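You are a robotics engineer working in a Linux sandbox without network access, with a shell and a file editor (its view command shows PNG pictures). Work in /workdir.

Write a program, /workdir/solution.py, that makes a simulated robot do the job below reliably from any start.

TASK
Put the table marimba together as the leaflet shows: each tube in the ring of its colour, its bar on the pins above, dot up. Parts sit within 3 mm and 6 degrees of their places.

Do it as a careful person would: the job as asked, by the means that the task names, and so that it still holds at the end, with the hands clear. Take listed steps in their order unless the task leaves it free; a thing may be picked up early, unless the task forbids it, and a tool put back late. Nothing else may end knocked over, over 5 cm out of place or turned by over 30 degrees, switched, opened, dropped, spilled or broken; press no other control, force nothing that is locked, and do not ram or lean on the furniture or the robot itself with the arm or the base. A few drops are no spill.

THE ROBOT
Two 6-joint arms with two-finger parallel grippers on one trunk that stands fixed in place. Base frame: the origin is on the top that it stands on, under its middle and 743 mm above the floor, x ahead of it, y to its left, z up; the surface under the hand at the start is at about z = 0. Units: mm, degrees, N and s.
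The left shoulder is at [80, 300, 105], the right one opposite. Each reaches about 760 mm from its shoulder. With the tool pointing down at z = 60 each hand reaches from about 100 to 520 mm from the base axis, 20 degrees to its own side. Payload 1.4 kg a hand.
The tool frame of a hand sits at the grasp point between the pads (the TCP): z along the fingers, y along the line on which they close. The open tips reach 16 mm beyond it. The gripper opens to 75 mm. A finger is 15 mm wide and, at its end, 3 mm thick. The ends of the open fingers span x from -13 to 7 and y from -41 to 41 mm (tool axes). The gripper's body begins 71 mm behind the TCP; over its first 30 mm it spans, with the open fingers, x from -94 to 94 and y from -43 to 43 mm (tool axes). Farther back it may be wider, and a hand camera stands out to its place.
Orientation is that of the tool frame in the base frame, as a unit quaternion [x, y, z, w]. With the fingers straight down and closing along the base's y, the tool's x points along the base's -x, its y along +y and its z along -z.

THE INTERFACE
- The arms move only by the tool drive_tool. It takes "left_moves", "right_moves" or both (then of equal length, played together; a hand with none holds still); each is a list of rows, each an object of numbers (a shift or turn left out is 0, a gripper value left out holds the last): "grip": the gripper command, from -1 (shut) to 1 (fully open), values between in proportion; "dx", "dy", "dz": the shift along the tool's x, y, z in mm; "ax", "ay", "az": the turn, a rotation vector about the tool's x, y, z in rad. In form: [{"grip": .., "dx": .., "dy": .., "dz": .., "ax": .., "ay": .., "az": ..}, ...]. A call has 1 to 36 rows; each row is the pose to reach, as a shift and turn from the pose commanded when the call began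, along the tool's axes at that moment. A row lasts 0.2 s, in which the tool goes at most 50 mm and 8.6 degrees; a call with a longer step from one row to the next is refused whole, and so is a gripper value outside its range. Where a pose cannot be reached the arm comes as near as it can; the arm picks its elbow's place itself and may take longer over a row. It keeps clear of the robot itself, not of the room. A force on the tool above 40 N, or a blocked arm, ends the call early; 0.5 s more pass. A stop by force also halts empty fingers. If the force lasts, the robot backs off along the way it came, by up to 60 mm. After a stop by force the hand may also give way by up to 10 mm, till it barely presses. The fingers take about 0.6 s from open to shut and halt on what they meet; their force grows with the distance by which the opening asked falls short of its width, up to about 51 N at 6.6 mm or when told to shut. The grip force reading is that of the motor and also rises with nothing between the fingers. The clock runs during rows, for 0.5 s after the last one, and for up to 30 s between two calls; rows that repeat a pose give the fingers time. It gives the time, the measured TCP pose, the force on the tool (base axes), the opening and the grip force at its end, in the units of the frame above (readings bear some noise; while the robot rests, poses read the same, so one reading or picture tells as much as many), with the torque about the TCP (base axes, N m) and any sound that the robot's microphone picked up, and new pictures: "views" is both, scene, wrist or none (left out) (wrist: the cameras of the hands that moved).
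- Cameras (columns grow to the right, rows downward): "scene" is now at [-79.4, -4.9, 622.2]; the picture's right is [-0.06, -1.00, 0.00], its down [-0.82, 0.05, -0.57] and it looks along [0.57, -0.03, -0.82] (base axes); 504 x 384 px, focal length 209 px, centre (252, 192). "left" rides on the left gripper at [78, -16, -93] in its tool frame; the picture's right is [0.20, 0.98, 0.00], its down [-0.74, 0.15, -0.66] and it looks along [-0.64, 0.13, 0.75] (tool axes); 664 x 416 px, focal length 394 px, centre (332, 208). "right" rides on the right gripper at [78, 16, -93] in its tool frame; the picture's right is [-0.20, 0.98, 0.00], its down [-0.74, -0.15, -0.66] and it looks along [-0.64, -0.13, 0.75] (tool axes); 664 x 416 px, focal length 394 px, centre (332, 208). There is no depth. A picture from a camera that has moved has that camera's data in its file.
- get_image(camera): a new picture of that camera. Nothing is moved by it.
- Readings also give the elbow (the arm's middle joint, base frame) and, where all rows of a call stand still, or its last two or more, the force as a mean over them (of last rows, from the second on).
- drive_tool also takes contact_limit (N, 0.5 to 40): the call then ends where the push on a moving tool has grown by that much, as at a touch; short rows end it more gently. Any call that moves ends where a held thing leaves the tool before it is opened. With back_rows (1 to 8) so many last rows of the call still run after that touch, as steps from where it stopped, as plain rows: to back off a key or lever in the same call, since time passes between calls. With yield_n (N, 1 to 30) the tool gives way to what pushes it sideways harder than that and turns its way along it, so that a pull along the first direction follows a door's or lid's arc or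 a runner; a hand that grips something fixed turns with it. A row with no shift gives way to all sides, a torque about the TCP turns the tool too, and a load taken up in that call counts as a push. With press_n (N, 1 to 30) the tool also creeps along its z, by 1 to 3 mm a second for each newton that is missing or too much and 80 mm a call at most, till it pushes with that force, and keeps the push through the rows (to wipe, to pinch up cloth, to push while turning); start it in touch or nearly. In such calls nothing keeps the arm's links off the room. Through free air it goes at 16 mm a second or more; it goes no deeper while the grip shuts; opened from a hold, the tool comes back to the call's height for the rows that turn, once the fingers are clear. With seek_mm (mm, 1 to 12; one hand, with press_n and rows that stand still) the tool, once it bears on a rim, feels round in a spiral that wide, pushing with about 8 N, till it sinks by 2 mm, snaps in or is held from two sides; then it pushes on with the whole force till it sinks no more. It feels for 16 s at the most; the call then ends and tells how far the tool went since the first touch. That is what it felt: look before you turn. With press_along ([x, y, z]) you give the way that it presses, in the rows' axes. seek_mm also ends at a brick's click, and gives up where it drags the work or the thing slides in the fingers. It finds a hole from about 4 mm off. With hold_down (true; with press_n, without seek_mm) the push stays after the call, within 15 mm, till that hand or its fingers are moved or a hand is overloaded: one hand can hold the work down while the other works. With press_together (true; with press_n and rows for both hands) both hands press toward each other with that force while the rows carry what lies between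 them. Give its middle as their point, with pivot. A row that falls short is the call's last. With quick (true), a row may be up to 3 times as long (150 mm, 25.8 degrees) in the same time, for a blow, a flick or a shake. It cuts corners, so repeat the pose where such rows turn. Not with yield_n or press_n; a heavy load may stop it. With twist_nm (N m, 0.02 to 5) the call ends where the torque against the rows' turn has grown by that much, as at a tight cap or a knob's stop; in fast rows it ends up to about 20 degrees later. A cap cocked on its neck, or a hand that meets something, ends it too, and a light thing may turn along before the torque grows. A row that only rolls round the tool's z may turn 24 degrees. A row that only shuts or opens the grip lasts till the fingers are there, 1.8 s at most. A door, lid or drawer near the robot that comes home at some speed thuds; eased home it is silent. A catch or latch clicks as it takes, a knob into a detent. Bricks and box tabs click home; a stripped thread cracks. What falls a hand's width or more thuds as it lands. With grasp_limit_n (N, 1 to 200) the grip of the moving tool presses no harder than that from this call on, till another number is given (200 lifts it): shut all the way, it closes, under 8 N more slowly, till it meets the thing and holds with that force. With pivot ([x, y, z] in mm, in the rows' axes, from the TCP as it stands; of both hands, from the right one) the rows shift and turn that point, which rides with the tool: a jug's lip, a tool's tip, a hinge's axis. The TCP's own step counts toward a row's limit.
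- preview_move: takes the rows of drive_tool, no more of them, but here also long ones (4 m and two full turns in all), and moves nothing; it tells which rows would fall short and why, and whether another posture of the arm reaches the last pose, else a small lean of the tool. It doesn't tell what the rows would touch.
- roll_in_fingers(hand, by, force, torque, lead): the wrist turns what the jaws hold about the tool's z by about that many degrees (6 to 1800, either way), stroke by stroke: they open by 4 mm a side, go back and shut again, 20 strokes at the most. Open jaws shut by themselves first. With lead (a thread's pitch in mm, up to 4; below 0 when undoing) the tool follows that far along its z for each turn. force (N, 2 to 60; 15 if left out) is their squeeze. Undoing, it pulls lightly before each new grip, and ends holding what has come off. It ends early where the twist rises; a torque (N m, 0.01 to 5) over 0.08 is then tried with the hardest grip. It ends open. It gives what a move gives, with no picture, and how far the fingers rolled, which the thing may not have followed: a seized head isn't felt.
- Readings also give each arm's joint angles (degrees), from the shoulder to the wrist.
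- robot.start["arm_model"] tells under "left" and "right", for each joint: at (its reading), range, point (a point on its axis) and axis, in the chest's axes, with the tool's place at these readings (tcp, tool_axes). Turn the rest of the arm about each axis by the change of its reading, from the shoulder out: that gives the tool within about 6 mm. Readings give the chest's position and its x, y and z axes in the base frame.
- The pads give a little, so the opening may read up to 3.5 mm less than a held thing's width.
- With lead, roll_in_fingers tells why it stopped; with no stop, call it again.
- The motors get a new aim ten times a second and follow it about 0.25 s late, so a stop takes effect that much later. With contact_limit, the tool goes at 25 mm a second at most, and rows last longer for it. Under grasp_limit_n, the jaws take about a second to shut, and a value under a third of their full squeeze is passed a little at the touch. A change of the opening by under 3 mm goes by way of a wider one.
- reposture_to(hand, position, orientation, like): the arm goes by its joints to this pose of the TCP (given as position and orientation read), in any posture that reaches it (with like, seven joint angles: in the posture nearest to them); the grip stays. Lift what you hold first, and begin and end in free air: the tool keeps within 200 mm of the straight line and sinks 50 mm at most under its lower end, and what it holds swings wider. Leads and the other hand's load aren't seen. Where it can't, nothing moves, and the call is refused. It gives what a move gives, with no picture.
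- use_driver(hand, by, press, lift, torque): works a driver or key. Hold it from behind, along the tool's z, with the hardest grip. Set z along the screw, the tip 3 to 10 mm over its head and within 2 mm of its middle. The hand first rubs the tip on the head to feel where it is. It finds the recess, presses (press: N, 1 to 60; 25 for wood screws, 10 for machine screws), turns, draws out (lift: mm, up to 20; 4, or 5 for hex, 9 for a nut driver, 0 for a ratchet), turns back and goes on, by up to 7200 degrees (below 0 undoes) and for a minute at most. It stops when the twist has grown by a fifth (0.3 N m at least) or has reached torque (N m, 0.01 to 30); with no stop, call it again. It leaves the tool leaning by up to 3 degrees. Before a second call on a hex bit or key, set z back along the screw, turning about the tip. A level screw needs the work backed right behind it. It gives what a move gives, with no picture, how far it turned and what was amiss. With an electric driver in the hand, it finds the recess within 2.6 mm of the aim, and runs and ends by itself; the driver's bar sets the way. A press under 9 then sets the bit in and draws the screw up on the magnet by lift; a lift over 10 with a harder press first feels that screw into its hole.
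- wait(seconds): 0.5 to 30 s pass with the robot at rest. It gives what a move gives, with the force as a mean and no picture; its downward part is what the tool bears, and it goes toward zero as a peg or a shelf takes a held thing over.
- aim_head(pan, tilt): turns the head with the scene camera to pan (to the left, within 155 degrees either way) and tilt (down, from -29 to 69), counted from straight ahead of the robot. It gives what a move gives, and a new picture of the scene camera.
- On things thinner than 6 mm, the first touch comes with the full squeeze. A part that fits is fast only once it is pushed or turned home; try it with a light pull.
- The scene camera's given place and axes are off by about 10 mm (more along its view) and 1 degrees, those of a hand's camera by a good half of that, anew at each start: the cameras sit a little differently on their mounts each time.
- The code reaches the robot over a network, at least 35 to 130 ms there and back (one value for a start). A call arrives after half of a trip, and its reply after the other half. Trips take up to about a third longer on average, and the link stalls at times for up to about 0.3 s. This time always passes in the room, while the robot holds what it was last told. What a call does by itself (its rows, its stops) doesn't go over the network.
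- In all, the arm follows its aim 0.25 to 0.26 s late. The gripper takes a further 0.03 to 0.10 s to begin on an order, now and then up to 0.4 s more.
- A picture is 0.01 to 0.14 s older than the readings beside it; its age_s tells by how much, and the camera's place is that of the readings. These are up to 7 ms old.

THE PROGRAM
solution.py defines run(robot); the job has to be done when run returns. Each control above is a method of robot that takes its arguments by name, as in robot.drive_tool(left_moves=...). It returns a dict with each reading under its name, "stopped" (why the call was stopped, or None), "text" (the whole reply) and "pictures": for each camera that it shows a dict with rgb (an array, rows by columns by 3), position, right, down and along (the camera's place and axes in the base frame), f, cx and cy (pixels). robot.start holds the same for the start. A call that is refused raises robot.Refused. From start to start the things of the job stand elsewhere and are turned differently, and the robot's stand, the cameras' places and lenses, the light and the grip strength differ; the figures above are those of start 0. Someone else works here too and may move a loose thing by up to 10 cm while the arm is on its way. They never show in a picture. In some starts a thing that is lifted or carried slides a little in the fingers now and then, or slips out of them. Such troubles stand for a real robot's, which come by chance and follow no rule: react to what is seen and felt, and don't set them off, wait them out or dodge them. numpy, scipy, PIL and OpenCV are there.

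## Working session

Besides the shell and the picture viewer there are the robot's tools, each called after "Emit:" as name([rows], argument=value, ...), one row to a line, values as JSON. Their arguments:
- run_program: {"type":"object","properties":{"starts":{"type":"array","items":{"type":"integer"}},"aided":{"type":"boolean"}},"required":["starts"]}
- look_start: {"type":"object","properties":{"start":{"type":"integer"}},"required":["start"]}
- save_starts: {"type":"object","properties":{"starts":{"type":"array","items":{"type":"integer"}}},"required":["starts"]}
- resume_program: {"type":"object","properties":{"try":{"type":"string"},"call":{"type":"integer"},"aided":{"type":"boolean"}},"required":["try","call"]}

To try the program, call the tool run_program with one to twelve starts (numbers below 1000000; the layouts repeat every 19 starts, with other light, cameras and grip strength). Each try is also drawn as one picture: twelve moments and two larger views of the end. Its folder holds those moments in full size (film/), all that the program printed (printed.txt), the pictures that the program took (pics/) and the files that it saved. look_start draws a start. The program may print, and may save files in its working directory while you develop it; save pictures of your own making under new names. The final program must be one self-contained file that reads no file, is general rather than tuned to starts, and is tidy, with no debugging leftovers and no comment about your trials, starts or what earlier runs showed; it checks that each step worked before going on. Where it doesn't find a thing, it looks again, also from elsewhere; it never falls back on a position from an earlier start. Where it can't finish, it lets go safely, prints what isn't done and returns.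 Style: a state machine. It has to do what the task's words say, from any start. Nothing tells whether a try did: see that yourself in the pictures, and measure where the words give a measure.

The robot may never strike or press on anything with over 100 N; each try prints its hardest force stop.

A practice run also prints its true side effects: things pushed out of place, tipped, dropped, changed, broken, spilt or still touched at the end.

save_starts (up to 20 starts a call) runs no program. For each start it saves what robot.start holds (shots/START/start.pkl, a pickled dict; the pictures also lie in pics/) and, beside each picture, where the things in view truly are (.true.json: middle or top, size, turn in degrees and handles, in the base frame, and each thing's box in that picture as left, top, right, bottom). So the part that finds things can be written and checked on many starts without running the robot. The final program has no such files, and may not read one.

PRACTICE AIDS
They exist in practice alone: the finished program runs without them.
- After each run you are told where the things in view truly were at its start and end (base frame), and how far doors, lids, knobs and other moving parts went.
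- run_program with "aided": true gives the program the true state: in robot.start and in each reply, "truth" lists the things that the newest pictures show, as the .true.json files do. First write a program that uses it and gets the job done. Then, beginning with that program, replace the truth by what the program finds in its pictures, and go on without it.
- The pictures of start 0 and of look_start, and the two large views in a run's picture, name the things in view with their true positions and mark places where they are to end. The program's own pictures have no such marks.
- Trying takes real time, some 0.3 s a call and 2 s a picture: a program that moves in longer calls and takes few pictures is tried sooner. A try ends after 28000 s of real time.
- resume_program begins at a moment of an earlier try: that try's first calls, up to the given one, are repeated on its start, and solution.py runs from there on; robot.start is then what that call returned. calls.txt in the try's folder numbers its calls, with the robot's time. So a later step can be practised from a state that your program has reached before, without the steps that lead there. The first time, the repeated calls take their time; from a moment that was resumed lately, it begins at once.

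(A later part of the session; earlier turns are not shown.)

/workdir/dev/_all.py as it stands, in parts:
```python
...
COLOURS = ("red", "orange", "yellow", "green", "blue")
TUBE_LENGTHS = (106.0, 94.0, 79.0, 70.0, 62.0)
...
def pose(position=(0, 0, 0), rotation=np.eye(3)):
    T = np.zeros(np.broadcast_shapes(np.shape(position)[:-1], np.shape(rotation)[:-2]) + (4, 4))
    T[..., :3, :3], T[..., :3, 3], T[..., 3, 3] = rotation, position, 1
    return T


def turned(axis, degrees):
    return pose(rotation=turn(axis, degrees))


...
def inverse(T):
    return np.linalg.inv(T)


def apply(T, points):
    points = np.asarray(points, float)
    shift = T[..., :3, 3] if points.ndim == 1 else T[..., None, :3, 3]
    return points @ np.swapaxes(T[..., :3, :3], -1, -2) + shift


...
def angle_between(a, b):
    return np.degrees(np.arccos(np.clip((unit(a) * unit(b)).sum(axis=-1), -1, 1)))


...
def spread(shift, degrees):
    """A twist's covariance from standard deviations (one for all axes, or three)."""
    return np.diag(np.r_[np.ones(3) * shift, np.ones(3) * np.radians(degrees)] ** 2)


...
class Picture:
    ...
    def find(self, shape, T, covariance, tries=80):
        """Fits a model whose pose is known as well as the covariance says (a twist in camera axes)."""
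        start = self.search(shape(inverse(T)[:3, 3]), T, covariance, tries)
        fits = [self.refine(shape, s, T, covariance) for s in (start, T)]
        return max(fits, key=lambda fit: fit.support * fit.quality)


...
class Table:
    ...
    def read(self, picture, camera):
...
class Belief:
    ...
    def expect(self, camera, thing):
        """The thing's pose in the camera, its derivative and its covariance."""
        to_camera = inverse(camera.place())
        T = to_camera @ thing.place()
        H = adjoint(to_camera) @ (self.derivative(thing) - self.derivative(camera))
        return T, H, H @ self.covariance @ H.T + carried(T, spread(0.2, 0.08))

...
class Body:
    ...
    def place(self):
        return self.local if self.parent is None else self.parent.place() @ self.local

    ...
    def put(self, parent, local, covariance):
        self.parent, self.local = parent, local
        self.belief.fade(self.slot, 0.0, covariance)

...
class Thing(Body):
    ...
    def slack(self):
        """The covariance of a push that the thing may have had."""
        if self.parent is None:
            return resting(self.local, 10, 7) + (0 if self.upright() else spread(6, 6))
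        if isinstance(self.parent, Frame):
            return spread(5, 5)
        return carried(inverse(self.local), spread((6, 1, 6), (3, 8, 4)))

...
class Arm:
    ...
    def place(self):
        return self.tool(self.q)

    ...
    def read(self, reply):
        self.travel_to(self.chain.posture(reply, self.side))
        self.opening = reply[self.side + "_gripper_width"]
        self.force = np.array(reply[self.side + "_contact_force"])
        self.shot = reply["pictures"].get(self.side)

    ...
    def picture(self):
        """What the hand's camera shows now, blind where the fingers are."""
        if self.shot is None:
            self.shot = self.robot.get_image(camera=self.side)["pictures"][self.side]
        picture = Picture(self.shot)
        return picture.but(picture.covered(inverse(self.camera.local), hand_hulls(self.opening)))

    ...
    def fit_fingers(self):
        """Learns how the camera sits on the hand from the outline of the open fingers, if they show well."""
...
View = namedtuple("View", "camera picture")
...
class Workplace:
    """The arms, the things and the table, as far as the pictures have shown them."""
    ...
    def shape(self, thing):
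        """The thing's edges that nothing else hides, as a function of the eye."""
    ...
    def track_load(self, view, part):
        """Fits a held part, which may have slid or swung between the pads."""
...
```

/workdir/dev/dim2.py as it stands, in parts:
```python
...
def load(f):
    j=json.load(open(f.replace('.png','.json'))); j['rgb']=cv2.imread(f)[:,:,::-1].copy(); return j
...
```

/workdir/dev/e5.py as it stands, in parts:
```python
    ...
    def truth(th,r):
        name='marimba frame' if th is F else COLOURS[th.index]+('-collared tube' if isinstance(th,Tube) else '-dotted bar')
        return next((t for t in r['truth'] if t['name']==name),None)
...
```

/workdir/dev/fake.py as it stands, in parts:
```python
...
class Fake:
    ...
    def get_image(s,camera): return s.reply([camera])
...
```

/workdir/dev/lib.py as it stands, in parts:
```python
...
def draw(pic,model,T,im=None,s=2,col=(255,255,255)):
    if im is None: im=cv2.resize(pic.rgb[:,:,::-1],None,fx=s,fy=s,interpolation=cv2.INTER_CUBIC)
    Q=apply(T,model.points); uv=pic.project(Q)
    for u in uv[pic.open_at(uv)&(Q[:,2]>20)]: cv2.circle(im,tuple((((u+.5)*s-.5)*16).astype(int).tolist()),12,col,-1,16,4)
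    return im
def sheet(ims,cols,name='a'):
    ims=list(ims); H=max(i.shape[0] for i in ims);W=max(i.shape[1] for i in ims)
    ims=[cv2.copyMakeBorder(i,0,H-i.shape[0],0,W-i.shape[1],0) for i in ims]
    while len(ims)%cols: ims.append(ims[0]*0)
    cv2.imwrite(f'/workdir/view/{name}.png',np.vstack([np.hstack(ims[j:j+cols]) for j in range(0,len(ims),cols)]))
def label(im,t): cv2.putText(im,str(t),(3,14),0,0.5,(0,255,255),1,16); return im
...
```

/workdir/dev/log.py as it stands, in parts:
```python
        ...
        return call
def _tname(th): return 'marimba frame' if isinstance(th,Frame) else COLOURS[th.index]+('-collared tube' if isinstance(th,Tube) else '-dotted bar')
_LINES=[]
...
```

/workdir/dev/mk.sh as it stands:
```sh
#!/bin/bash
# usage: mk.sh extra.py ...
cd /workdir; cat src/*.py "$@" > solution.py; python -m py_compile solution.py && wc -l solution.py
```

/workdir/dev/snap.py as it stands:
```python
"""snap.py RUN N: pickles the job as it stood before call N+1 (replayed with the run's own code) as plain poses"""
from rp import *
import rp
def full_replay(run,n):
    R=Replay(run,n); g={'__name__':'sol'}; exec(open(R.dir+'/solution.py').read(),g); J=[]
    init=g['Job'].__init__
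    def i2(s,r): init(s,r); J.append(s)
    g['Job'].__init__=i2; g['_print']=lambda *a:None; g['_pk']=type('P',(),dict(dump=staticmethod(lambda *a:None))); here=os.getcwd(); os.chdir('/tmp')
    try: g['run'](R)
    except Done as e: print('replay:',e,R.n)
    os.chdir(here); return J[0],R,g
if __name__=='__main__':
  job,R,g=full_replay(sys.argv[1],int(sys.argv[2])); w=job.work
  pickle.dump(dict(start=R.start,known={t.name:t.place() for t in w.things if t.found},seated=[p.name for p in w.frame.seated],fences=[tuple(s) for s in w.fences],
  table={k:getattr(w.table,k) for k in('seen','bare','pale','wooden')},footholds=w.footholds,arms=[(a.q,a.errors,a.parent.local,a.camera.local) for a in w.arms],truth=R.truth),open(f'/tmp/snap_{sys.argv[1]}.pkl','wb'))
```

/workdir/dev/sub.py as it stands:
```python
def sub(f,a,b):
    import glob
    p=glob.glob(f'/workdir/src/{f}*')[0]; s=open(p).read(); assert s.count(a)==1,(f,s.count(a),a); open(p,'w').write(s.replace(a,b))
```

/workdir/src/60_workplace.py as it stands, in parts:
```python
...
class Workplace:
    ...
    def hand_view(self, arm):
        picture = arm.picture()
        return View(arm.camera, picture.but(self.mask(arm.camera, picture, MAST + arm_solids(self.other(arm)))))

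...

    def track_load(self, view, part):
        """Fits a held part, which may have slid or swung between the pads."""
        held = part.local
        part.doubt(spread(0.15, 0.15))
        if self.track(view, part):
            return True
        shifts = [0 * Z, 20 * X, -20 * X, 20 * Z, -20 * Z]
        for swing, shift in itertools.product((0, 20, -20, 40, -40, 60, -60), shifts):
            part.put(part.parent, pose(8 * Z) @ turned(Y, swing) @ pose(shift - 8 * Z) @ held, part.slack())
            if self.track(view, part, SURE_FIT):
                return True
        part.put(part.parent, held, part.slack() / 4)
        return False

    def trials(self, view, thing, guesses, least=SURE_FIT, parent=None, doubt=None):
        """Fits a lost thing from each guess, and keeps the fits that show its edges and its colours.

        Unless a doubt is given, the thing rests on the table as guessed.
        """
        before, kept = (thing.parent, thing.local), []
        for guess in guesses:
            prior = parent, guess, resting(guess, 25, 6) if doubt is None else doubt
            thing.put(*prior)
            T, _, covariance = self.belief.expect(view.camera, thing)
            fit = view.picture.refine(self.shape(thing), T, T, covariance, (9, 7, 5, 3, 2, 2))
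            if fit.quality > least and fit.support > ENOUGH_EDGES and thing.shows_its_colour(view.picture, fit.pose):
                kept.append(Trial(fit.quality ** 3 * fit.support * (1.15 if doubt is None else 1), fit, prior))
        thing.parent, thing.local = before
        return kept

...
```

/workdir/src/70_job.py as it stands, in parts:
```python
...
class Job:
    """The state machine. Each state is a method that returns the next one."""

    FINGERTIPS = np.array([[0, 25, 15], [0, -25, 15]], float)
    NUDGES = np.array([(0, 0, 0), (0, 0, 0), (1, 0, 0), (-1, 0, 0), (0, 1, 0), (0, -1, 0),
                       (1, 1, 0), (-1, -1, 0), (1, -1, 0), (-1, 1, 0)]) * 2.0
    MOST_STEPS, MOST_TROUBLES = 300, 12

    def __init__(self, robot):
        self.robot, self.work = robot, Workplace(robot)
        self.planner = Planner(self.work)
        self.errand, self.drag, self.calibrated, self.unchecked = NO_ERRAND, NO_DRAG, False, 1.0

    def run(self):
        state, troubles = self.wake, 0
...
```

```bash
cd /workdir/dev; cat > t9.py <<'E'
from snap import *
import re,textwrap
job,R,g=full_replay('039_start33',111)
w=job.work; src=open('/workdir/src/60_workplace.py').read(); f=textwrap.dedent(src[src.index('    def track_load'):src.index('    def trials')]); exec(f,g)
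arm=job.errand.arm; part=arm.load; arm.shot=None
R.upto=200; view=w.hand_view(arm); b=part.local; t=time.time(); r=g['track_load'](w,view,part)
tr=R.truth[COLOURS[part.index]+'-collared tube']; print(R.n,part.name,r,part.local[:3,3]-b[:3,3],angle_between(part.local[:3,2],b[:3,2]),apply(part.place(),(0,0,-TUBE_LENGTHS[part.index]/2))-tr['centre'],time.time()-t)
print('\n'.join(g['_LINES'][-8:]))
E
python t9.py
```

```text
replay: end 111
112 orange tube False [0. 0. 0.] 0.0 [ 12.36  14.02 -26.55] 18.96543788909912
     [112 391s] track orange tube False  err [  7.7   9.3 -28.2]
     [112 391s] track orange tube False  err [-11.9 -10.6 -32.8]
     [112 391s] track orange tube False  err [ 4.1  6.2 -0.3]
     [112 391s] track orange tube False  err [ 26.4  28.5 -11.7]
     [112 391s] track orange tube False  err [ 25.2  26.9 -31.6]
     [112 391s] track orange tube False  err [27.5 30.   8.3]
     [112 391s] track orange tube False  err [ 40.4  42.6 -13.6]
     [112 391s] track orange tube False  err [12.4 14.3 -9.7]
```

```bash
cd /workdir/dev; cat > t9.py <<'E'
from snap import *
job,R,g=full_replay('039_start33',111)
w=job.work; arm=job.errand.arm; part=arm.load; R.upto=200
arm.shot=R.get_image(camera='right')['pictures']['right']
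pickle.dump(dict(start=R.start,shot=arm.shot,cam=arm.camera.local,held=part.local,opening=arm.opening,tool=arm.place(),truth=R.truth['orange-collared tube']),open('/tmp/held.pkl','wb'))
E
python t9.py; cat > t10.py <<'E'
from lib import *
d=pickle.load(open('/tmp/held.pkl','rb')); w=Workplace(type('R',(),dict(start=d['start']))); arm=w.arms[1]; arm.fit_fingers(); arm.shot=d['shot']; arm.camera.local=d['cam']; arm.opening=d['opening']
part=w.parts[1]; part.found=True; arm.load=part; held=d['held']; view=View(arm.camera,arm.picture())
print('held',held[:3,3],held[:3,2],'mid',apply(held,(0,0,-47)),'true mid',apply(inverse(d['tool']),d['truth']['centre']),d['truth'])
ims=[]
for swing,shift in itertools.product((0,20,-20),[0*Z,20*X,-20*X,20*Z,-20*Z,20*X-20*Z]):
    part.put(arm,pose(8*Z)@turned(Y,swing)@pose(shift-8*Z)@held,part.slack()); T,_,C=w.belief.expect(view.camera,part)
    f=view.picture.find(w.shape(part),T,C); im=draw(view.picture,w.shape(part)(inverse(T)[:3,3]),T,None,1,(255,0,0)); draw(view.picture,w.shape(part)(inverse(f.pose)[:3,3]),f.pose,im,1)
    ims.append(label(im[:,150:520].copy(),f'{swing} {shift} q{f.quality:.2f} s{f.support:.0f}'))
sheet(ims,6)
E
python t10.py
```

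```text
replay: end 111
held [ -8.31   0.   -12.34] [-0.34  0.   -0.94] mid [ 7.77  0.   31.82] true mid [13.73 -1.43 -0.06] {'name': 'orange-collared tube', 'centre': [309.0, -90.0, 259.0], 'size': [36.0, 36.0, 94.0], 'yaw': -90.0, 'tilt': 2, 'foot_top_z': [211.0, 307.0]}
```

View /workdir/view/a.png

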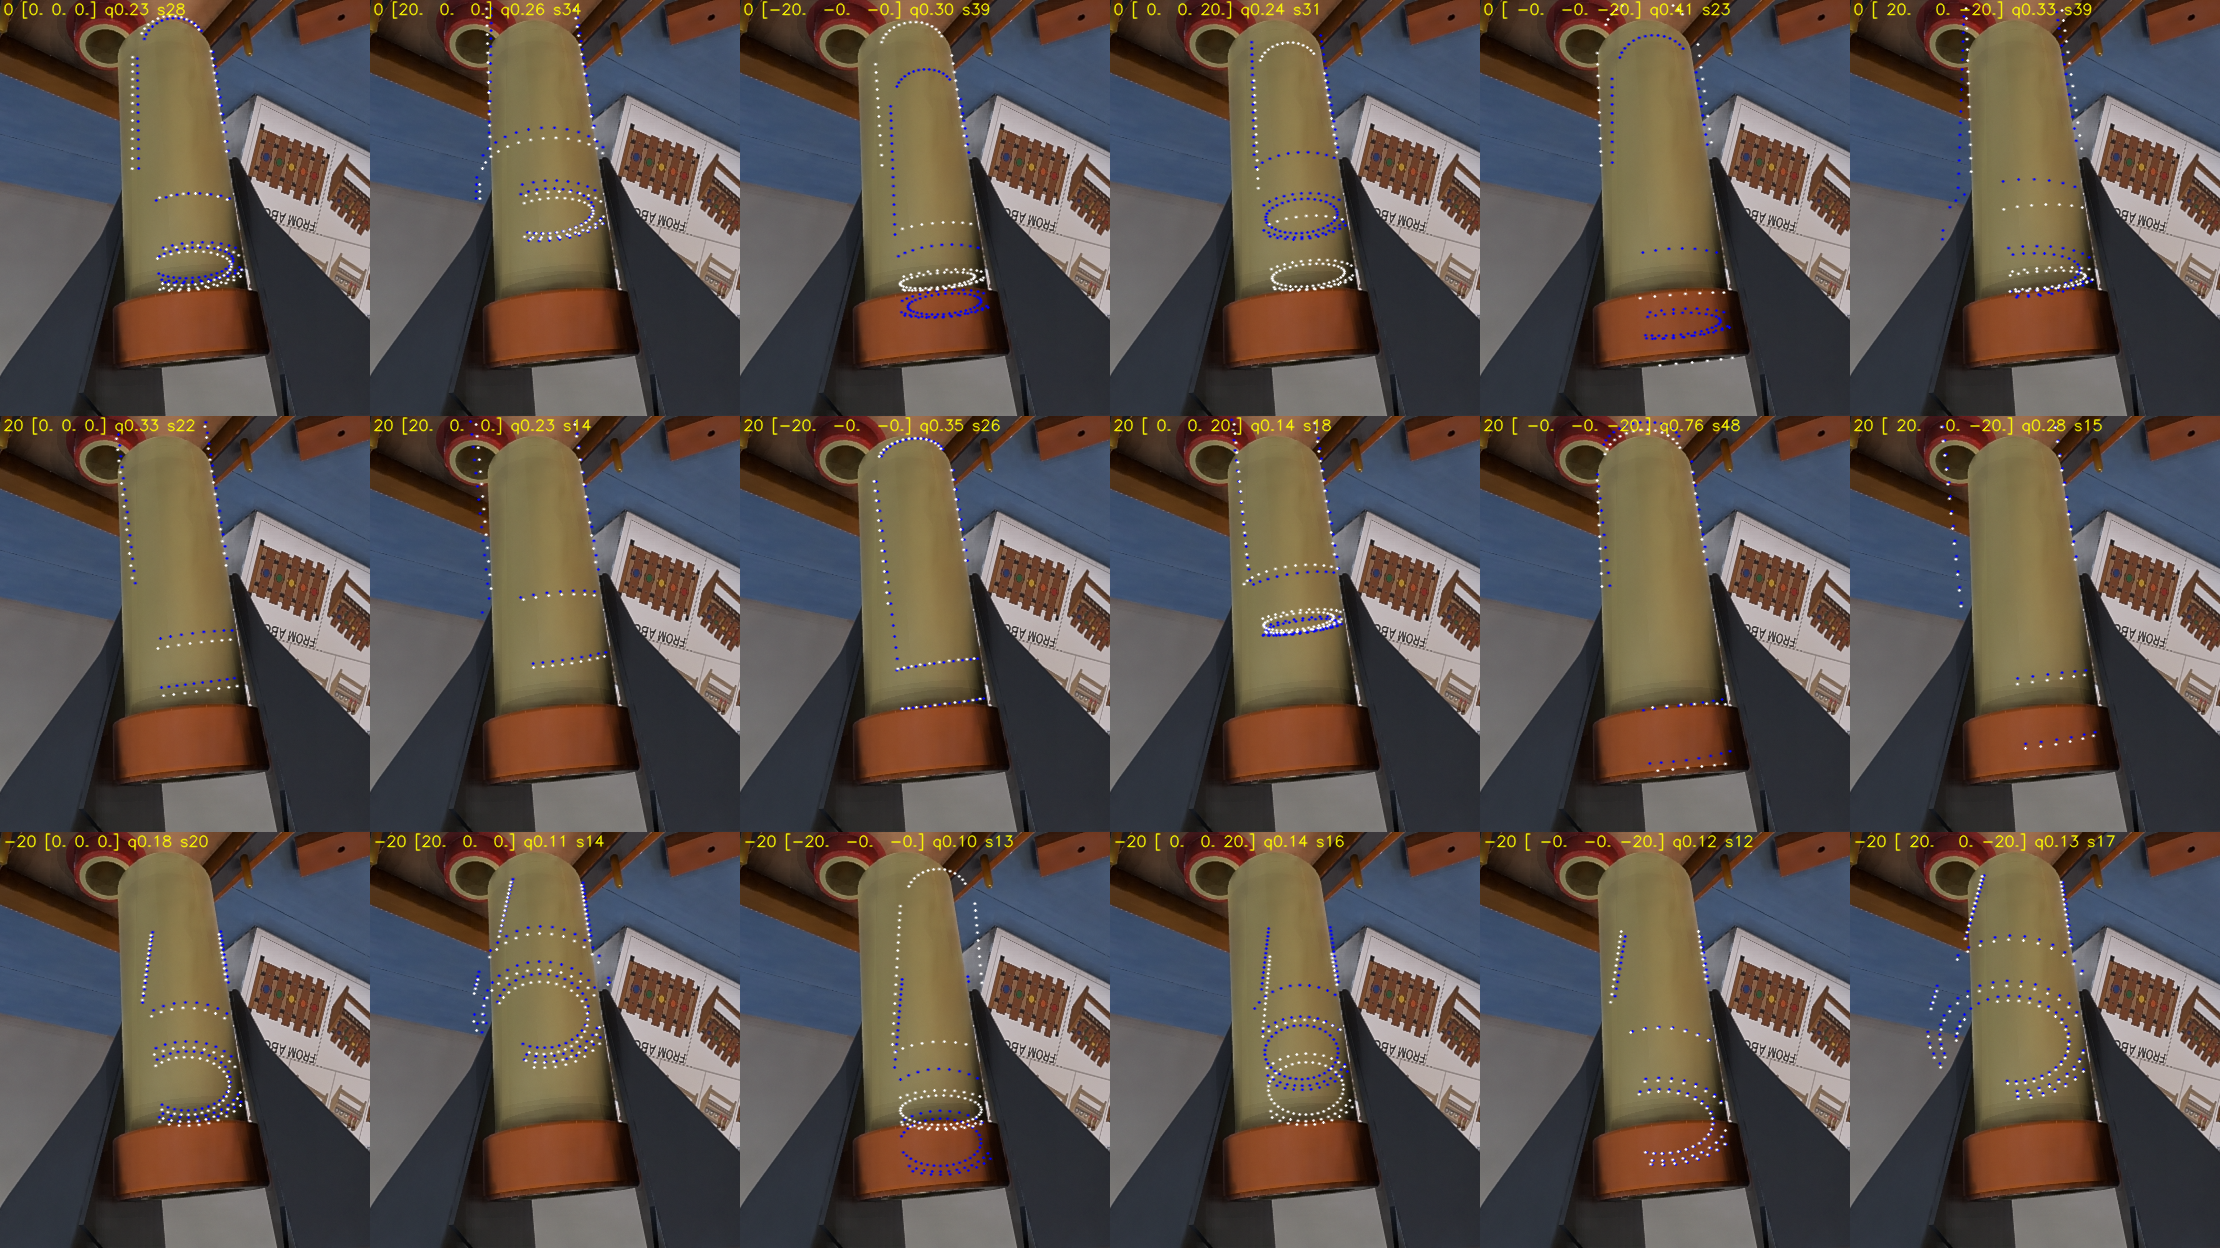

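```bash
cd /workdir/dev; cat > ed.py <<'E'
from sub import sub
sub('60','''        shifts = [0 * Z, 20 * X, -20 * X, 20 * Z, -20 * Z]
        for swing, shift in itertools.product((0, 20, -20, 40, -40, 60, -60), shifts):
            part.put(part.parent, pose(8 * Z) @ turned(Y, swing) @ pose(shift - 8 * Z) @ held, part.slack())
''','''        for swing, slide in itertools.product((0, 12, -12, 24, -24, 40, -40, 60, -60), (0, -13, -26, -38, 13)):
            part.put(part.parent, pose(8 * Z) @ turned(Y, swing) @ pose((slide - 8) * Z) @ held, part.slack())
''')
E
python ed.py; cat > t11.py <<'E'
from lib import *
d=pickle.load(open('/tmp/held.pkl','rb'))
rng=np.random.default_rng(0)
for k in range(6):
    w=Workplace(type('R',(),dict(start=d['start']))); arm=w.arms[1]; arm.fit_fingers(); arm.shot=d['shot']; arm.camera.local=d['cam']; arm.opening=d['opening']
    part=w.parts[1]; part.found=True; arm.load=part; held=d['held']; view=View(arm.camera,arm.picture())
    if k: held=pose(rng.normal(size=3)*(4,0,6))@turned(Y,rng.normal()*8)@held
    part.put(arm,held,spread(1,1)); t=time.time(); r=w.track_load(view,part); print(r,apply(part.local,(0,0,-47)),part.local[:3,2],'true',apply(inverse(d['tool']),d['truth']['centre']),round(time.time()-t,1))
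E
python t11.py
```

```text
True [11.53 -0.48  0.15] [-0.48 -0.   -0.87] true [13.73 -1.43 -0.06] 1.7
True [11.5  -0.49  0.2 ] [-0.48 -0.   -0.87] true [13.73 -1.43 -0.06] 1.6
True [11.52 -0.49  0.15] [-0.48 -0.   -0.87] true [13.73 -1.43 -0.06] 2.1
True [13.26 -0.15 -0.51] [-0.44  0.01 -0.9 ] true [13.73 -1.43 -0.06] 7.0
True [11.48 -0.48  0.15] [-0.48 -0.   -0.87] true [13.73 -1.43 -0.06] 1.8
True [13.16 -0.16 -0.47] [-0.44  0.01 -0.9 ] true [13.73 -1.43 -0.06] 8.0
```

```bash
cd /workdir; sed -i 's/MOST_STEPS, MOST_TROUBLES = 300, 12/MOST_STEPS, MOST_TROUBLES = 400, 20/' src/70_job.py; dev/mk.sh dev/log.py
```

```text
2524 solution.py
```

Emit:
run_program(starts=[59,60,61,62,63,64,65,66,67,68,69,70], aided=true)

```text
start 59: the program ran to its end; ended at 691 s after 260 calls; force stops 0; side effects: none; picture: runs/040_start59/film.png
truly, at the start (base frame, mm): marimba frame middle [336.0, -14.0, 81.0], turned -89.0 degrees; red-collared tube middle [205.0, 0.0, 53.0], turned -118.0 degrees; red-dotted bar middle [117.0, -102.0, 8.0], turned -20.0 degrees; orange-collared tube middle [252.0, -574.0, 47.0], turned -155.0 degrees; orange-dotted bar middle [393.0, 202.0, 8.0], turned 94.0 degrees; yellow-collared tube middle [367.0, 266.0, 40.0], turned 55.0 degrees; yellow-dotted bar middle [344.0, -408.0, 8.0], turned 14.0 degrees; green-collared tube middle [196.0, 261.0, 35.0], turned 130.0 degrees; green-dotted bar middle [482.0, -271.0, 8.0], turned -131.0 degrees; blue-dotted bar middle [323.0, 469.0, 8.0], turned 50.0 degrees; leaflet middle [632.0, 389.0, 133.0], turned -90.0 degrees; beeswax tin lid middle [660.0, -240.0, 27.0], turned -90.0 degrees; beeswax tin middle [660.0, -240.0, 15.0], turned -90.0 degrees; marimba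 mallet middle [640.0, -420.0, 11.0], turned -86.0 degrees; marimba mallet middle [640.0, -470.0, 11.0], turned -95.0 degrees
truly, at the end (base frame, mm): marimba frame middle [336.0, -14.0, 81.0], turned -89.0 degrees; red-collared tube middle [334.0, 98.0, 85.0], turned -94.0 degrees; red-dotted bar middle [332.0, 98.0, 149.0], turned 91.0 degrees; orange-collared tube middle [334.0, 41.0, 91.0], turned -55.0 degrees; orange-dotted bar middle [334.0, 41.0, 149.0], turned 91.0 degrees; yellow-dotted bar middle [335.0, -15.0, 149.0], turned 91.0 degrees; green-dotted bar middle [337.0, -71.0, 149.0], turned -89.0 degrees; blue-dotted bar middle [339.0, -125.0, 149.0], turned -89.0 degrees; leaflet middle [632.0, 389.0, 133.0], turned -90.0 degrees
slid orange bar 4mm 8deg True
[260 691s] The marimba is put together.

start 60: the program ran to its end; ended at 712 s after 279 calls; force stops 0; side effects: none; picture: runs/040_start60/film.png
truly, at the start (base frame, mm): marimba frame middle [288.0, 115.0, 81.0], turned 89.0 degrees; red-collared tube middle [58.0, 574.0, 53.0], turned 97.0 degrees; red-dotted bar middle [415.0, -96.0, 8.0], turned 91.0 degrees; orange-collared tube middle [467.0, -1.0, 47.0], turned -105.0 degrees; orange-dotted bar middle [226.0, 362.0, 8.0], turned 73.0 degrees; yellow-collared tube middle [393.0, 337.0, 40.0], turned 75.0 degrees; yellow-dotted bar middle [79.0, -142.0, 8.0], turned 53.0 degrees; green-collared tube middle [210.0, 525.0, 35.0], turned 150.0 degrees; green-dotted bar middle [347.0, -293.0, 8.0], turned 103.0 degrees; blue-collared tube middle [274.0, -145.0, 31.0], turned -158.0 degrees; blue-dotted bar middle [320.0, 525.0, 8.0], turned -24.0 degrees; leaflet middle [676.0, 394.0, 133.0],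 turned -91.0 degrees; marimba mallet middle [640.0, -270.0, 11.0], turned -95.0 degrees; marimba mallet middle [640.0, -220.0, 11.0], turned -86.0 degrees; beeswax tin lid middle [660.0, -40.0, 27.0], turned -90.0 degrees; beeswax tin middle [660.0, -40.0, 15.0], turned -90.0 degrees
truly, at the end (base frame, mm): marimba frame middle [227.0, 114.0, 81.0], turned 87.0 degrees; red-collared tube middle [223.0, 1.0, 85.0], turned -51.0 degrees; red-dotted bar middle [221.0, 1.0, 149.0], turned 87.0 degrees; orange-collared tube middle [225.0, 58.0, 91.0], turned -82.0 degrees; orange-dotted bar middle [225.0, 57.0, 149.0], turned 87.0 degrees; yellow-collared tube middle [228.0, 113.0, 99.0], turned 27.0 degrees; yellow-dotted bar middle [227.0, 113.0, 149.0], turned 88.0 degrees; green-collared tube middle [230.0, 170.0, 103.0], turned 62.0 degrees; green-dotted bar middle [230.0, 169.0, 149.0], turned 87.0 degrees; blue-collared tube middle [233.0, 225.0, 107.0], turned -178.0 degrees; blue-dotted bar middle [233.0, 225.0, 149.0], turned -93.0 degrees
slid blue tube 6mm 1deg True
slid green bar 7mm 2deg True
[253 641s] seat: the left arm was stopped: stopped in row 12 (left hand): DROP
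[279 712s] The marimba is put together.

start 61: the program ran to its end; ended at 716 s after 261 calls; force stops 0; side effects: none; picture: runs/040_start61/film.png
truly, at the start (base frame, mm): marimba frame middle [513.0, -133.0, 81.0], turned 179.0 degrees; red-collared tube middle [277.0, 189.0, 53.0], turned 33.0 degrees; red-dotted bar middle [491.0, -361.0, 8.0], turned -83.0 degrees; orange-collared tube middle [244.0, -486.0, 47.0], turned -27.0 degrees; orange-dotted bar middle [374.0, 122.0, 8.0], turned -10.0 degrees; yellow-collared tube middle [293.0, 278.0, 40.0], turned 16.0 degrees; yellow-dotted bar middle [250.0, -291.0, 8.0], turned 62.0 degrees; green-collared tube middle [364.0, 254.0, 35.0], turned -75.0 degrees; green-dotted bar middle [430.0, -525.0, 8.0], turned -178.0 degrees; blue-collared tube middle [323.0, -506.0, 31.0], turned -83.0 degrees; blue-dotted bar middle [148.0, -90.0, 8.0], turned 146.0 degrees; leaflet middle [632.0, 273.0, 133.0], turned -96.0 degrees
truly, at the end (base frame, mm): marimba frame middle [338.0, -107.0, 81.0], turned 170.0 degrees; red-collared tube middle [449.0, -127.0, 85.0], turned -24.0 degrees; red-dotted bar middle [449.0, -127.0, 149.0], turned -10.0 degrees; orange-collared tube middle [392.0, -116.0, 91.0], turned 45.0 degrees; orange-dotted bar middle [393.0, -118.0, 149.0], turned -10.0 degrees; yellow-collared tube middle [338.0, -108.0, 99.0], turned -65.0 degrees; yellow-dotted bar middle [337.0, -108.0, 149.0], turned 170.0 degrees; green-collared tube middle [283.0, -99.0, 103.0], turned -147.0 degrees; green-dotted bar middle [283.0, -99.0, 149.0], turned -10.0 degrees; blue-collared tube middle [228.0, -87.0, 107.0], turned 11.0 degrees; blue-dotted bar middle [228.0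, -88.0, 149.0], turned 170.0 degrees; leaflet middle [632.0, 273.0, 133.0], turned -96.0 degrees
[236 637s] fetch: the blue bar has been moved
[261 716s] The marimba is put together.

start 62: the program ran to its end; ended at 789 s after 306 calls; force stops 0; side effects: none; picture: runs/040_start62/film.png
truly, at the start (base frame, mm): marimba frame middle [293.0, 183.0, 81.0], turned -91.0 degrees; red-collared tube middle [426.0, 381.0, 53.0], turned -103.0 degrees; red-dotted bar middle [482.0, -89.0, 8.0], turned 125.0 degrees; orange-collared tube middle [245.0, -70.0, 47.0], turned -93.0 degrees; orange-dotted bar middle [417.0, 708.0, 8.0], turned -104.0 degrees; yellow-collared tube middle [362.0, 409.0, 40.0], turned -53.0 degrees; yellow-dotted bar middle [203.0, -226.0, 8.0], turned 106.0 degrees; green-collared tube middle [576.0, 237.0, 35.0], turned 164.0 degrees; green-dotted bar middle [503.0, 102.0, 8.0], turned -160.0 degrees; blue-collared tube middle [426.0, -272.0, 31.0], turned -71.0 degrees; blue-dotted bar middle [335.0, 494.0, 8.0], turned -110.0 degrees; marimba mallet middle [640.0, -270.0, 11.0], turned -95.0 degrees; marimba mallet middle [640.0, -220.0, 11.0], turned -86.0 degrees; beeswax tin lid middle [660.0, -40.0, 27.0], turned -90.0 degrees; beeswax tin middle [660.0, -40.0, 15.0], turned -90.0 degrees
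truly, at the end (base frame, mm): marimba frame middle [293.0, 183.0, 81.0], turned -91.0 degrees; red-collared tube middle [295.0, 296.0, 85.0], turned 2.0 degrees; red-dotted bar middle [296.0, 296.0, 149.0], turned 89.0 degrees; orange-collared tube middle [294.0, 239.0, 91.0], turned -67.0 degrees; orange-dotted bar middle [293.0, 239.0, 149.0], turned -91.0 degrees; yellow-collared tube middle [292.0, 183.0, 99.0], turned 172.0 degrees; yellow-dotted bar middle [292.0, 183.0, 149.0], turned -91.0 degrees; green-dotted bar middle [291.0, 126.0, 149.0], turned -91.0 degrees; blue-collared tube middle [290.0, 72.0, 107.0], turned -27.0 degrees; blue-dotted bar middle [290.0, 72.0, 149.0], turned -91.0 degrees
[33 138s] seat: the left arm was stopped: stopped in row 10 (left hand): DROP
[59 217s] set_down: the red tube is not where it was
slid red bar 5mm 3deg True
slid orange bar 4mm 6deg True
slid yellow bar 3mm 5deg True
[276 709s] fetch: the blue bar is not where it was
[306 789s] The marimba is put together.

start 63: the program ran to its end; ended at 1037 s after 353 calls; force stops 0; side effects: none; picture: runs/040_start63/film.png
truly, at the start (base frame, mm): marimba frame middle [329.0, 47.0, 81.0], turned 177.0 degrees; red-collared tube middle [95.0, 151.0, 53.0], turned 128.0 degrees; red-dotted bar middle [298.0, -287.0, 8.0], turned 102.0 degrees; orange-collared tube middle [496.0, -119.0, 47.0], turned 76.0 degrees; orange-dotted bar middle [273.0, 201.0, 8.0], turned -88.0 degrees; yellow-collared tube middle [164.0, 428.0, 40.0], turned 80.0 degrees; yellow-dotted bar middle [254.0, -393.0, 8.0], turned -90.0 degrees; green-collared tube middle [532.0, 194.0, 35.0], turned -152.0 degrees; green-dotted bar middle [258.0, -151.0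, 8.0], turned 1.0 degrees; blue-collared tube middle [358.0, -105.0, 31.0], turned 92.0 degrees; blue-dotted bar middle [269.0, 332.0, 8.0], turned 70.0 degrees; beeswax tin lid middle [660.0, -240.0, 27.0], turned -90.0 degrees; leaflet middle [685.0, 334.0, 133.0], turned -86.0 degrees; beeswax tin middle [660.0, -240.0, 15.0], turned -90.0 degrees; marimba mallet middle [640.0, -420.0, 11.0], turned -86.0 degrees
truly, at the end (base frame, mm): marimba frame middle [329.0, 47.0, 81.0], turned 177.0 degrees; red-collared tube middle [441.0, 42.0, 85.0], turned 126.0 degrees; red-dotted bar middle [440.0, 43.0, 149.0], turned 177.0 degrees; orange-collared tube middle [384.0, 44.0, 91.0], turned 104.0 degrees; orange-dotted bar middle [384.0, 43.0, 149.0], turned -3.0 degrees; yellow-collared tube middle [328.0, 48.0, 99.0], turned 43.0 degrees; yellow-dotted bar middle [328.0, 46.0, 149.0], turned -3.0 degrees; green-collared tube middle [273.0, 51.0, 103.0], turned 131.0 degrees; green-dotted bar middle [272.0, 49.0, 149.0], turned -2.0 degrees; blue-collared tube middle [216.0, 53.0, 107.0], turned 173.0 degrees; blue-dotted bar middle [217.0, 52.0, 149.0], turned -3.0 degrees
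slid yellow tube 0mm 0deg False
[87 273s] seat: the yellow tube has shifted in the fingers
slid yellow tube 0mm 0deg False
slid yellow tube 0mm 0deg False
[95 358s] set_down: the yellow tube is not where it was
[205 663s] fetch: the right arm was stopped: stopped in row 6 (right hand): DROP
[265 818s] seat: the right arm was stopped: stopped in row 7 (right hand): DROP
[323 958s] seat: the left arm was stopped: stopped in row 11 (left hand): DROP
[353 1036s] The marimba is put together.

start 64: the program ran to its end; ended at 975 s after 427 calls; force stops 0; side effects: none; picture: runs/040_start64/film.png
truly, at the start (base frame, mm): marimba frame middle [306.0, 0.0, 81.0], turned 104.0 degrees; red-collared tube middle [468.0, 258.0, 53.0], turned 166.0 degrees; red-dotted bar middle [498.0, -1.0, 8.0], turned -171.0 degrees; orange-dotted bar middle [302.0, 238.0, 8.0], turned -90.0 degrees; yellow-collared tube middle [482.0, 376.0, 40.0], turned -102.0 degrees; yellow-dotted bar middle [423.0, -359.0, 8.0], turned -75.0 degrees; green-dotted bar middle [77.0, -161.0, 8.0], turned 86.0 degrees; blue-collared tube middle [278.0, -257.0, 31.0], turned 34.0 degrees; blue-dotted bar middle [310.0, 353.0, 8.0], turned 80.0 degrees; leaflet middle [663.0, 294.0, 133.0], turned -86.0 degrees; beeswax tin lid middle [660.0, -240.0, 27.0], turned -90.0 degrees; beeswax tin middle [660.0, -240.0, 15.0], turned -90.0 degrees; marimba mallet middle [640.0, -420.0, 11.0], turned -86.0 degrees; marimba mallet middle [640.0, -470.0, 11.0], turned -95.0 degrees
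truly, at the end (base frame, mm): marimba frame middle [306.0, 0.0, 81.0], turned 104.0 degrees; red-collared tube middle [333.0, -109.0, 85.0], turned 140.0 degrees; red-dotted bar middle [333.0, -107.0, 149.0], turned 104.0 degrees; orange-collared tube middle [320.0, -54.0, 91.0], turned -95.0 degrees; orange-dotted bar middle [320.0, -53.0, 149.0], turned -76.0 degrees; yellow-collared tube middle [306.0, 0.0, 99.0], turned -141.0 degrees; yellow-dotted bar middle [305.0, 0.0, 149.0], turned -76.0 degrees; green-dotted bar middle [292.0, 55.0, 149.0], turned 104.0 degrees; blue-dotted bar middle [280.0, 109.0, 149.0], turned 104.0 degrees
slid red bar 6mm 5deg True
slid yellow bar 5mm 2deg True
[427 976s] The marimba is put together.

start 65: the program ran to its end; ended at 929 s after 338 calls; force stops 0; side effects: none; picture: runs/040_start65/film.png
truly, at the start (base frame, mm): marimba frame middle [531.0, 205.0, 81.0], turned 3.0 degrees; red-collared tube middle [346.0, 352.0, 53.0], turned 92.0 degrees; red-dotted bar middle [137.0, -13.0, 8.0], turned 168.0 degrees; orange-collared tube middle [325.0, 94.0, 47.0], turned 2.0 degrees; orange-dotted bar middle [375.0, 503.0, 8.0], turned 172.0 degrees; yellow-collared tube middle [140.0, 391.0, 40.0], turned -146.0 degrees; yellow-dotted bar middle [232.0, -160.0, 8.0], turned 165.0 degrees; green-collared tube middle [484.0, 539.0, 35.0], turned 178.0 degrees; green-dotted bar middle [192.0, 230.0, 8.0], turned -30.0 degrees; blue-collared tube middle [390.0, 33.0, 31.0], turned -160.0 degrees; blue-dotted bar middle [268.0, 611.0, 8.0], turned 21.0 degrees; marimba mallet middle [640.0, -270.0, 11.0], turned -95.0 degrees; marimba mallet middle [640.0, -220.0, 11.0], turned -86.0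 degrees; beeswax tin lid middle [660.0, -40.0, 27.0], turned -90.0 degrees; beeswax tin middle [660.0, -40.0, 15.0], turned -90.0 degrees
truly, at the end (base frame, mm): marimba frame middle [336.0, 168.0, 81.0], turned 13.0 degrees; red-collared tube middle [227.0, 142.0, 85.0], turned 29.0 degrees; red-dotted bar middle [227.0, 143.0, 149.0], turned -166.0 degrees; orange-collared tube middle [282.0, 155.0, 91.0], turned -154.0 degrees; orange-dotted bar middle [282.0, 156.0, 149.0], turned 13.0 degrees; yellow-collared tube middle [335.0, 168.0, 99.0], turned 84.0 degrees; yellow-dotted bar middle [337.0, 168.0, 149.0], turned -167.0 degrees; green-collared tube middle [391.0, 181.0, 103.0], turned 113.0 degrees; green-dotted bar middle [390.0, 181.0, 149.0], turned 14.0 degrees; blue-dotted bar middle [444.0, 194.0, 149.0], turned -166.0 degrees
slid red tube 28mm 7deg True
slid red bar 4mm 1deg True
slid orange bar 5mm 1deg True
slid green bar 4mm 1deg True
[338 929s] The marimba is put together.

start 66: the program ran to its end; ended at 695 s after 270 calls; force stops 0; side effects: none; picture: runs/040_start66/film.png
truly, at the start (base frame, mm): marimba frame middle [251.0, 77.0, 81.0], turned 175.0 degrees; red-dotted bar middle [377.0, -227.0, 8.0], turned 79.0 degrees; orange-collared tube middle [143.0, -86.0, 47.0], turned -134.0 degrees; orange-dotted bar middle [242.0, 222.0, 8.0], turned -97.0 degrees; yellow-collared tube middle [121.0, 524.0, 40.0], turned -112.0 degrees; yellow-dotted bar middle [342.0, -351.0, 8.0], turned -107.0 degrees; green-dotted bar middle [190.0, -367.0, 8.0], turned -3.0 degrees; blue-collared tube middle [379.0, -473.0, 31.0], turned -62.0 degrees; blue-dotted bar middle [269.0, 335.0, 8.0], turned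 61.0 degrees; leaflet middle [602.0, 420.0, 133.0], turned -99.0 degrees; beeswax tin lid middle [610.0, -190.0, 27.0], turned -90.0 degrees; beeswax tin middle [610.0, -190.0, 15.0], turned -90.0 degrees; marimba mallet middle [590.0, -370.0, 11.0], turned -86.0 degrees; marimba mallet middle [590.0, -420.0, 11.0], turned -95.0 degrees
truly, at the end (base frame, mm): marimba frame middle [251.0, 77.0, 81.0], turned 175.0 degrees; red-dotted bar middle [363.0, 66.0, 149.0], turned 175.0 degrees; orange-collared tube middle [307.0, 73.0, 91.0], turned -146.0 degrees; orange-dotted bar middle [307.0, 72.0, 149.0], turned 175.0 degrees; yellow-collared tube middle [251.0, 78.0, 99.0], turned 88.0 degrees; yellow-dotted bar middle [250.0, 78.0, 149.0], turned -5.0 degrees; green-collared tube middle [195.0, 82.0, 103.0], turned -160.0 degrees; green-dotted bar middle [195.0, 82.0, 149.0], turned 175.0 degrees; blue-collared tube middle [140.0, 88.0, 107.0], turned 25.0 degrees; blue-dotted bar middle [140.0, 87.0, 149.0], turned -5.0 degrees; leaflet middle [602.0, 420.0, 133.0], turned -99.0 degrees
[270 695s] The marimba is put together.

start 67: the program ran to its end; ended at 857 s after 320 calls; force stops 0; side effects: none; picture: runs/040_start67/film.png
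truly, at the start (base frame, mm): marimba frame middle [333.0, 160.0, 81.0], turned -177.0 degrees; red-collared tube middle [481.0, 545.0, 53.0], turned -132.0 degrees; red-dotted bar middle [155.0, -138.0, 8.0], turned 36.0 degrees; orange-collared tube middle [481.0, -146.0, 47.0], turned -9.0 degrees; orange-dotted bar middle [311.0, 513.0, 8.0], turned 139.0 degrees; yellow-collared tube middle [354.0, 663.0, 40.0], turned 108.0 degrees; yellow-dotted bar middle [413.0, -350.0, 8.0], turned 90.0 degrees; green-collared tube middle [158.0, 440.0, 35.0], turned -68.0 degrees; green-dotted bar middle [160.0, 24.0, 8.0], turned 84.0 degrees; blue-collared tube middle [400.0, -59.0, 31.0], turned -169.0 degrees; blue-dotted bar middle [371.0, 354.0, 8.0], turned -134.0 degrees; marimba mallet middle [640.0, -270.0, 11.0], turned -95.0 degrees; marimba mallet middle [640.0, -220.0, 11.0], turned -86.0 degrees; beeswax tin lid middle [660.0, -40.0, 27.0], turned -90.0 degrees; beeswax tin middle [660.0, -40.0, 15.0], turned -90.0 degrees
truly, at the end (base frame, mm): marimba frame middle [310.0, 149.0, 81.0], turned -172.0 degrees; red-collared tube middle [421.0, 165.0, 85.0], turned -173.0 degrees; red-dotted bar middle [422.0, 165.0, 149.0], turned 8.0 degrees; orange-collared tube middle [366.0, 156.0, 91.0], turned 29.0 degrees; orange-dotted bar middle [365.0, 156.0, 149.0], turned 8.0 degrees; yellow-collared tube middle [310.0, 149.0, 99.0], turned -4.0 degrees; yellow-dotted bar middle [311.0, 150.0, 149.0], turned -172.0 degrees; green-dotted bar middle [255.0, 142.0, 149.0], turned 8.0 degrees; blue-dotted bar middle [199.0, 134.0, 149.0], turned -172.0 degrees
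[146 459s] fetch: the green tube is not where it was
[320 857s] The marimba is put together.

start 68: the program ran to its end; ended at 804 s after 313 calls; force stops 0; side effects: none; picture: runs/040_start68/film.png
truly, at the start (base frame, mm): marimba frame middle [319.0, 65.0, 81.0], turned -102.0 degrees; red-dotted bar middle [520.0, -28.0, 8.0], turned -25.0 degrees; orange-collared tube middle [323.0, -231.0, 47.0], turned 118.0 degrees; orange-dotted bar middle [446.0, 364.0, 8.0], turned -93.0 degrees; yellow-collared tube middle [165.0, 269.0, 40.0], turned 25.0 degrees; yellow-dotted bar middle [77.0, -134.0, 8.0], turned -41.0 degrees; green-collared tube middle [284.0, 300.0, 35.0], turned 70.0 degrees; green-dotted bar middle [287.0, -147.0, 8.0], turned -86.0 degrees; blue-collared tube middle [203.0, -376.0, 31.0], turned 105.0 degrees; blue-dotted bar middle [155.0, 440.0, 8.0], turned -176.0 degrees; leaflet middle [685.0, 422.0, 133.0], turned -85.0 degrees; marimba mallet middle [640.0, -320.0, 11.0], turned -86.0 degrees; beeswax tin lid middle [660.0, -140.0, 27.0], turned -90.0 degrees; beeswax tin middle [660.0, -140.0, 15.0], turned -90.0 degrees; marimba mallet middle [640.0, -370.0, 11.0], turned -95.0 degrees
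truly, at the end (base frame, mm): marimba frame middle [319.0, 65.0, 81.0], turned -102.0 degrees; red-collared tube middle [342.0, 175.0, 85.0], turned -84.0 degrees; red-dotted bar middle [342.0, 175.0, 149.0], turned 79.0 degrees; orange-collared tube middle [330.0, 118.0, 91.0], turned 152.0 degrees; orange-dotted bar middle [331.0, 118.0, 149.0], turned -102.0 degrees; yellow-dotted bar middle [318.0, 64.0, 149.0], turned 78.0 degrees; green-dotted bar middle [308.0, 10.0, 149.0], turned -102.0 degrees; blue-collared tube middle [297.0, -45.0, 107.0], turned 169.0 degrees; blue-dotted bar middle [297.0, -46.0, 149.0], turned 79.0 degrees
slid orange tube 3mm 3deg True
[112 311s] fetch: the blue tube is not where it was
slid red bar 2mm 4deg True
slid yellow bar 5mm 8deg True
[224 572s] seat: the right arm was stopped: stopped in row 15 (right hand): DROP
[313 804s] The marimba is put together.

start 69: the program ran to its end; ended at 799 s after 306 calls; force stops 0; side effects: none; picture: runs/040_start69/film.png
truly, at the start (base frame, mm): marimba frame middle [290.0, 153.0, 81.0], turned -1.0 degrees; red-collared tube middle [357.0, 622.0, 53.0], turned 51.0 degrees; red-dotted bar middle [414.0, -325.0, 8.0], turned 63.0 degrees; orange-collared tube middle [210.0, -115.0, 47.0], turned 16.0 degrees; orange-dotted bar middle [356.0, 342.0, 8.0], turned -32.0 degrees; yellow-dotted bar middle [555.0, 4.0, 8.0], turned -160.0 degrees; green-collared tube middle [162.0, 308.0, 35.0], turned -55.0 degrees; green-dotted bar middle [400.0, -53.0, 8.0], turned -94.0 degrees; blue-collared tube middle [369.0, -153.0, 31.0], turned 13.0 degrees; blue-dotted bar middle [303.0, 716.0, 8.0], turned -113.0 degrees; marimba mallet middle [640.0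, -270.0, 11.0], turned -95.0 degrees; marimba mallet middle [640.0, -220.0, 11.0], turned -86.0 degrees; leaflet middle [620.0, 567.0, 133.0], turned -87.0 degrees; beeswax tin lid middle [660.0, -40.0, 27.0], turned -90.0 degrees; beeswax tin middle [660.0, -40.0, 15.0], turned -90.0 degrees
truly, at the end (base frame, mm): marimba frame middle [290.0, 153.0, 81.0], turned -1.0 degrees; red-collared tube middle [178.0, 155.0, 85.0], turned -48.0 degrees; red-dotted bar middle [177.0, 156.0, 149.0], turned 179.0 degrees; orange-collared tube middle [233.0, 153.0, 91.0], turned 49.0 degrees; orange-dotted bar middle [233.0, 155.0, 149.0], turned 178.0 degrees; yellow-collared tube middle [289.0, 153.0, 99.0], turned -105.0 degrees; yellow-dotted bar middle [290.0, 154.0, 149.0], turned 179.0 degrees; green-dotted bar middle [345.0, 152.0, 149.0], turned 179.0 degrees; blue-collared tube middle [402.0, 150.0, 107.0], turned -22.0 degrees; blue-dotted bar middle [401.0, 150.0, 149.0], turned 179.0 degrees
[105 326s] fetch: the fingers do not get around the green tube
[306 799s] The marimba is put together.

start 70: the program ran to its end; ended at 18 s after 6 calls; force stops 0; side effects: none; picture: runs/040_start70/film.png
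truly, at the start (base frame, mm): marimba frame middle [247.0, 30.0, 81.0], turned -9.0 degrees; red-collared tube middle [365.0, 400.0, 53.0], turned 86.0 degrees; red-dotted bar middle [535.0, -109.0, 8.0], turned 115.0 degrees; orange-collared tube middle [425.0, -266.0, 47.0], turned -131.0 degrees; orange-dotted bar middle [330.0, 210.0, 8.0], turned -78.0 degrees; yellow-collared tube middle [220.0, 337.0, 40.0], turned -40.0 degrees; yellow-dotted bar middle [228.0, -559.0, 8.0], turned 59.0 degrees; green-collared tube middle [289.0, 336.0, 35.0], turned 23.0 degrees; green-dotted bar middle [239.0, -240.0, 8.0], turned -7.0 degrees; blue-dotted bar middle [240.0, 491.0, 8.0], turned -57.0 degrees; leaflet middle [602.0, 269.0, 133.0], turned -99.0 degrees; beeswax tin lid middle [660.0, -240.0, 27.0], turned -90.0 degrees; beeswax tin middle [660.0, -240.0, 15.0], turned -90.0 degrees; marimba mallet middle [640.0, -420.0, 11.0], turned -86.0 degrees; marimba mallet middle [640.0, -470.0, 11.0], turned -95.0 degrees
truly, at the end (base frame, mm): marimba frame middle [247.0, 30.0, 81.0], turned -9.0 degrees; red-collared tube middle [365.0, 400.0, 53.0], turned 86.0 degrees; red-dotted bar middle [535.0, -109.0, 8.0], turned 115.0 degrees; orange-collared tube middle [425.0, -266.0, 47.0], turned -131.0 degrees; orange-dotted bar middle [330.0, 210.0, 8.0], turned -78.0 degrees; yellow-collared tube middle [220.0, 337.0, 40.0], turned -40.0 degrees; yellow-dotted bar middle [228.0, -559.0, 8.0], turned 59.0 degrees; green-collared tube middle [289.0, 336.0, 35.0], turned 23.0 degrees; green-dotted bar middle [239.0, -240.0, 8.0], turned -7.0 degrees; blue-collared tube middle [255.0, -428.0, 31.0], turned 36.0 degrees; blue-dotted bar middle [240.0, 491.0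, 8.0], turned -57.0 degrees; leaflet middle [602.0, 269.0, 133.0], turned -99.0 degrees
[6 18s] survey: the frame or the wall behind the table does not show
Traceback (most recent call last):
  File "solution.py", line 2520, in run
    try: job.run()
         ~~~~~~~^^
  File "solution.py", line 2063, in run
    state = state()
  File "solution.py", line 2481, in g
    try: return f(job)
                ~^^^^^
  File "solution.py", line 2435, in recover
    if min(room_for(arm, arm.q, work.obstacles(arm), arm.opening)) < 20:
                                ~~~~~~~~~~~~~~^^^^^
  File "solution.py", line 1587, in obstacles
    return MAST + HEAD + self.fences + arm_solids(other, other.PARKED) + self.solids(arm.load, *but)
           ~~~~~~~~~~~~^~~~~~~~~~~~~
TypeError: can only concatenate list (not "NoneType") to list
```

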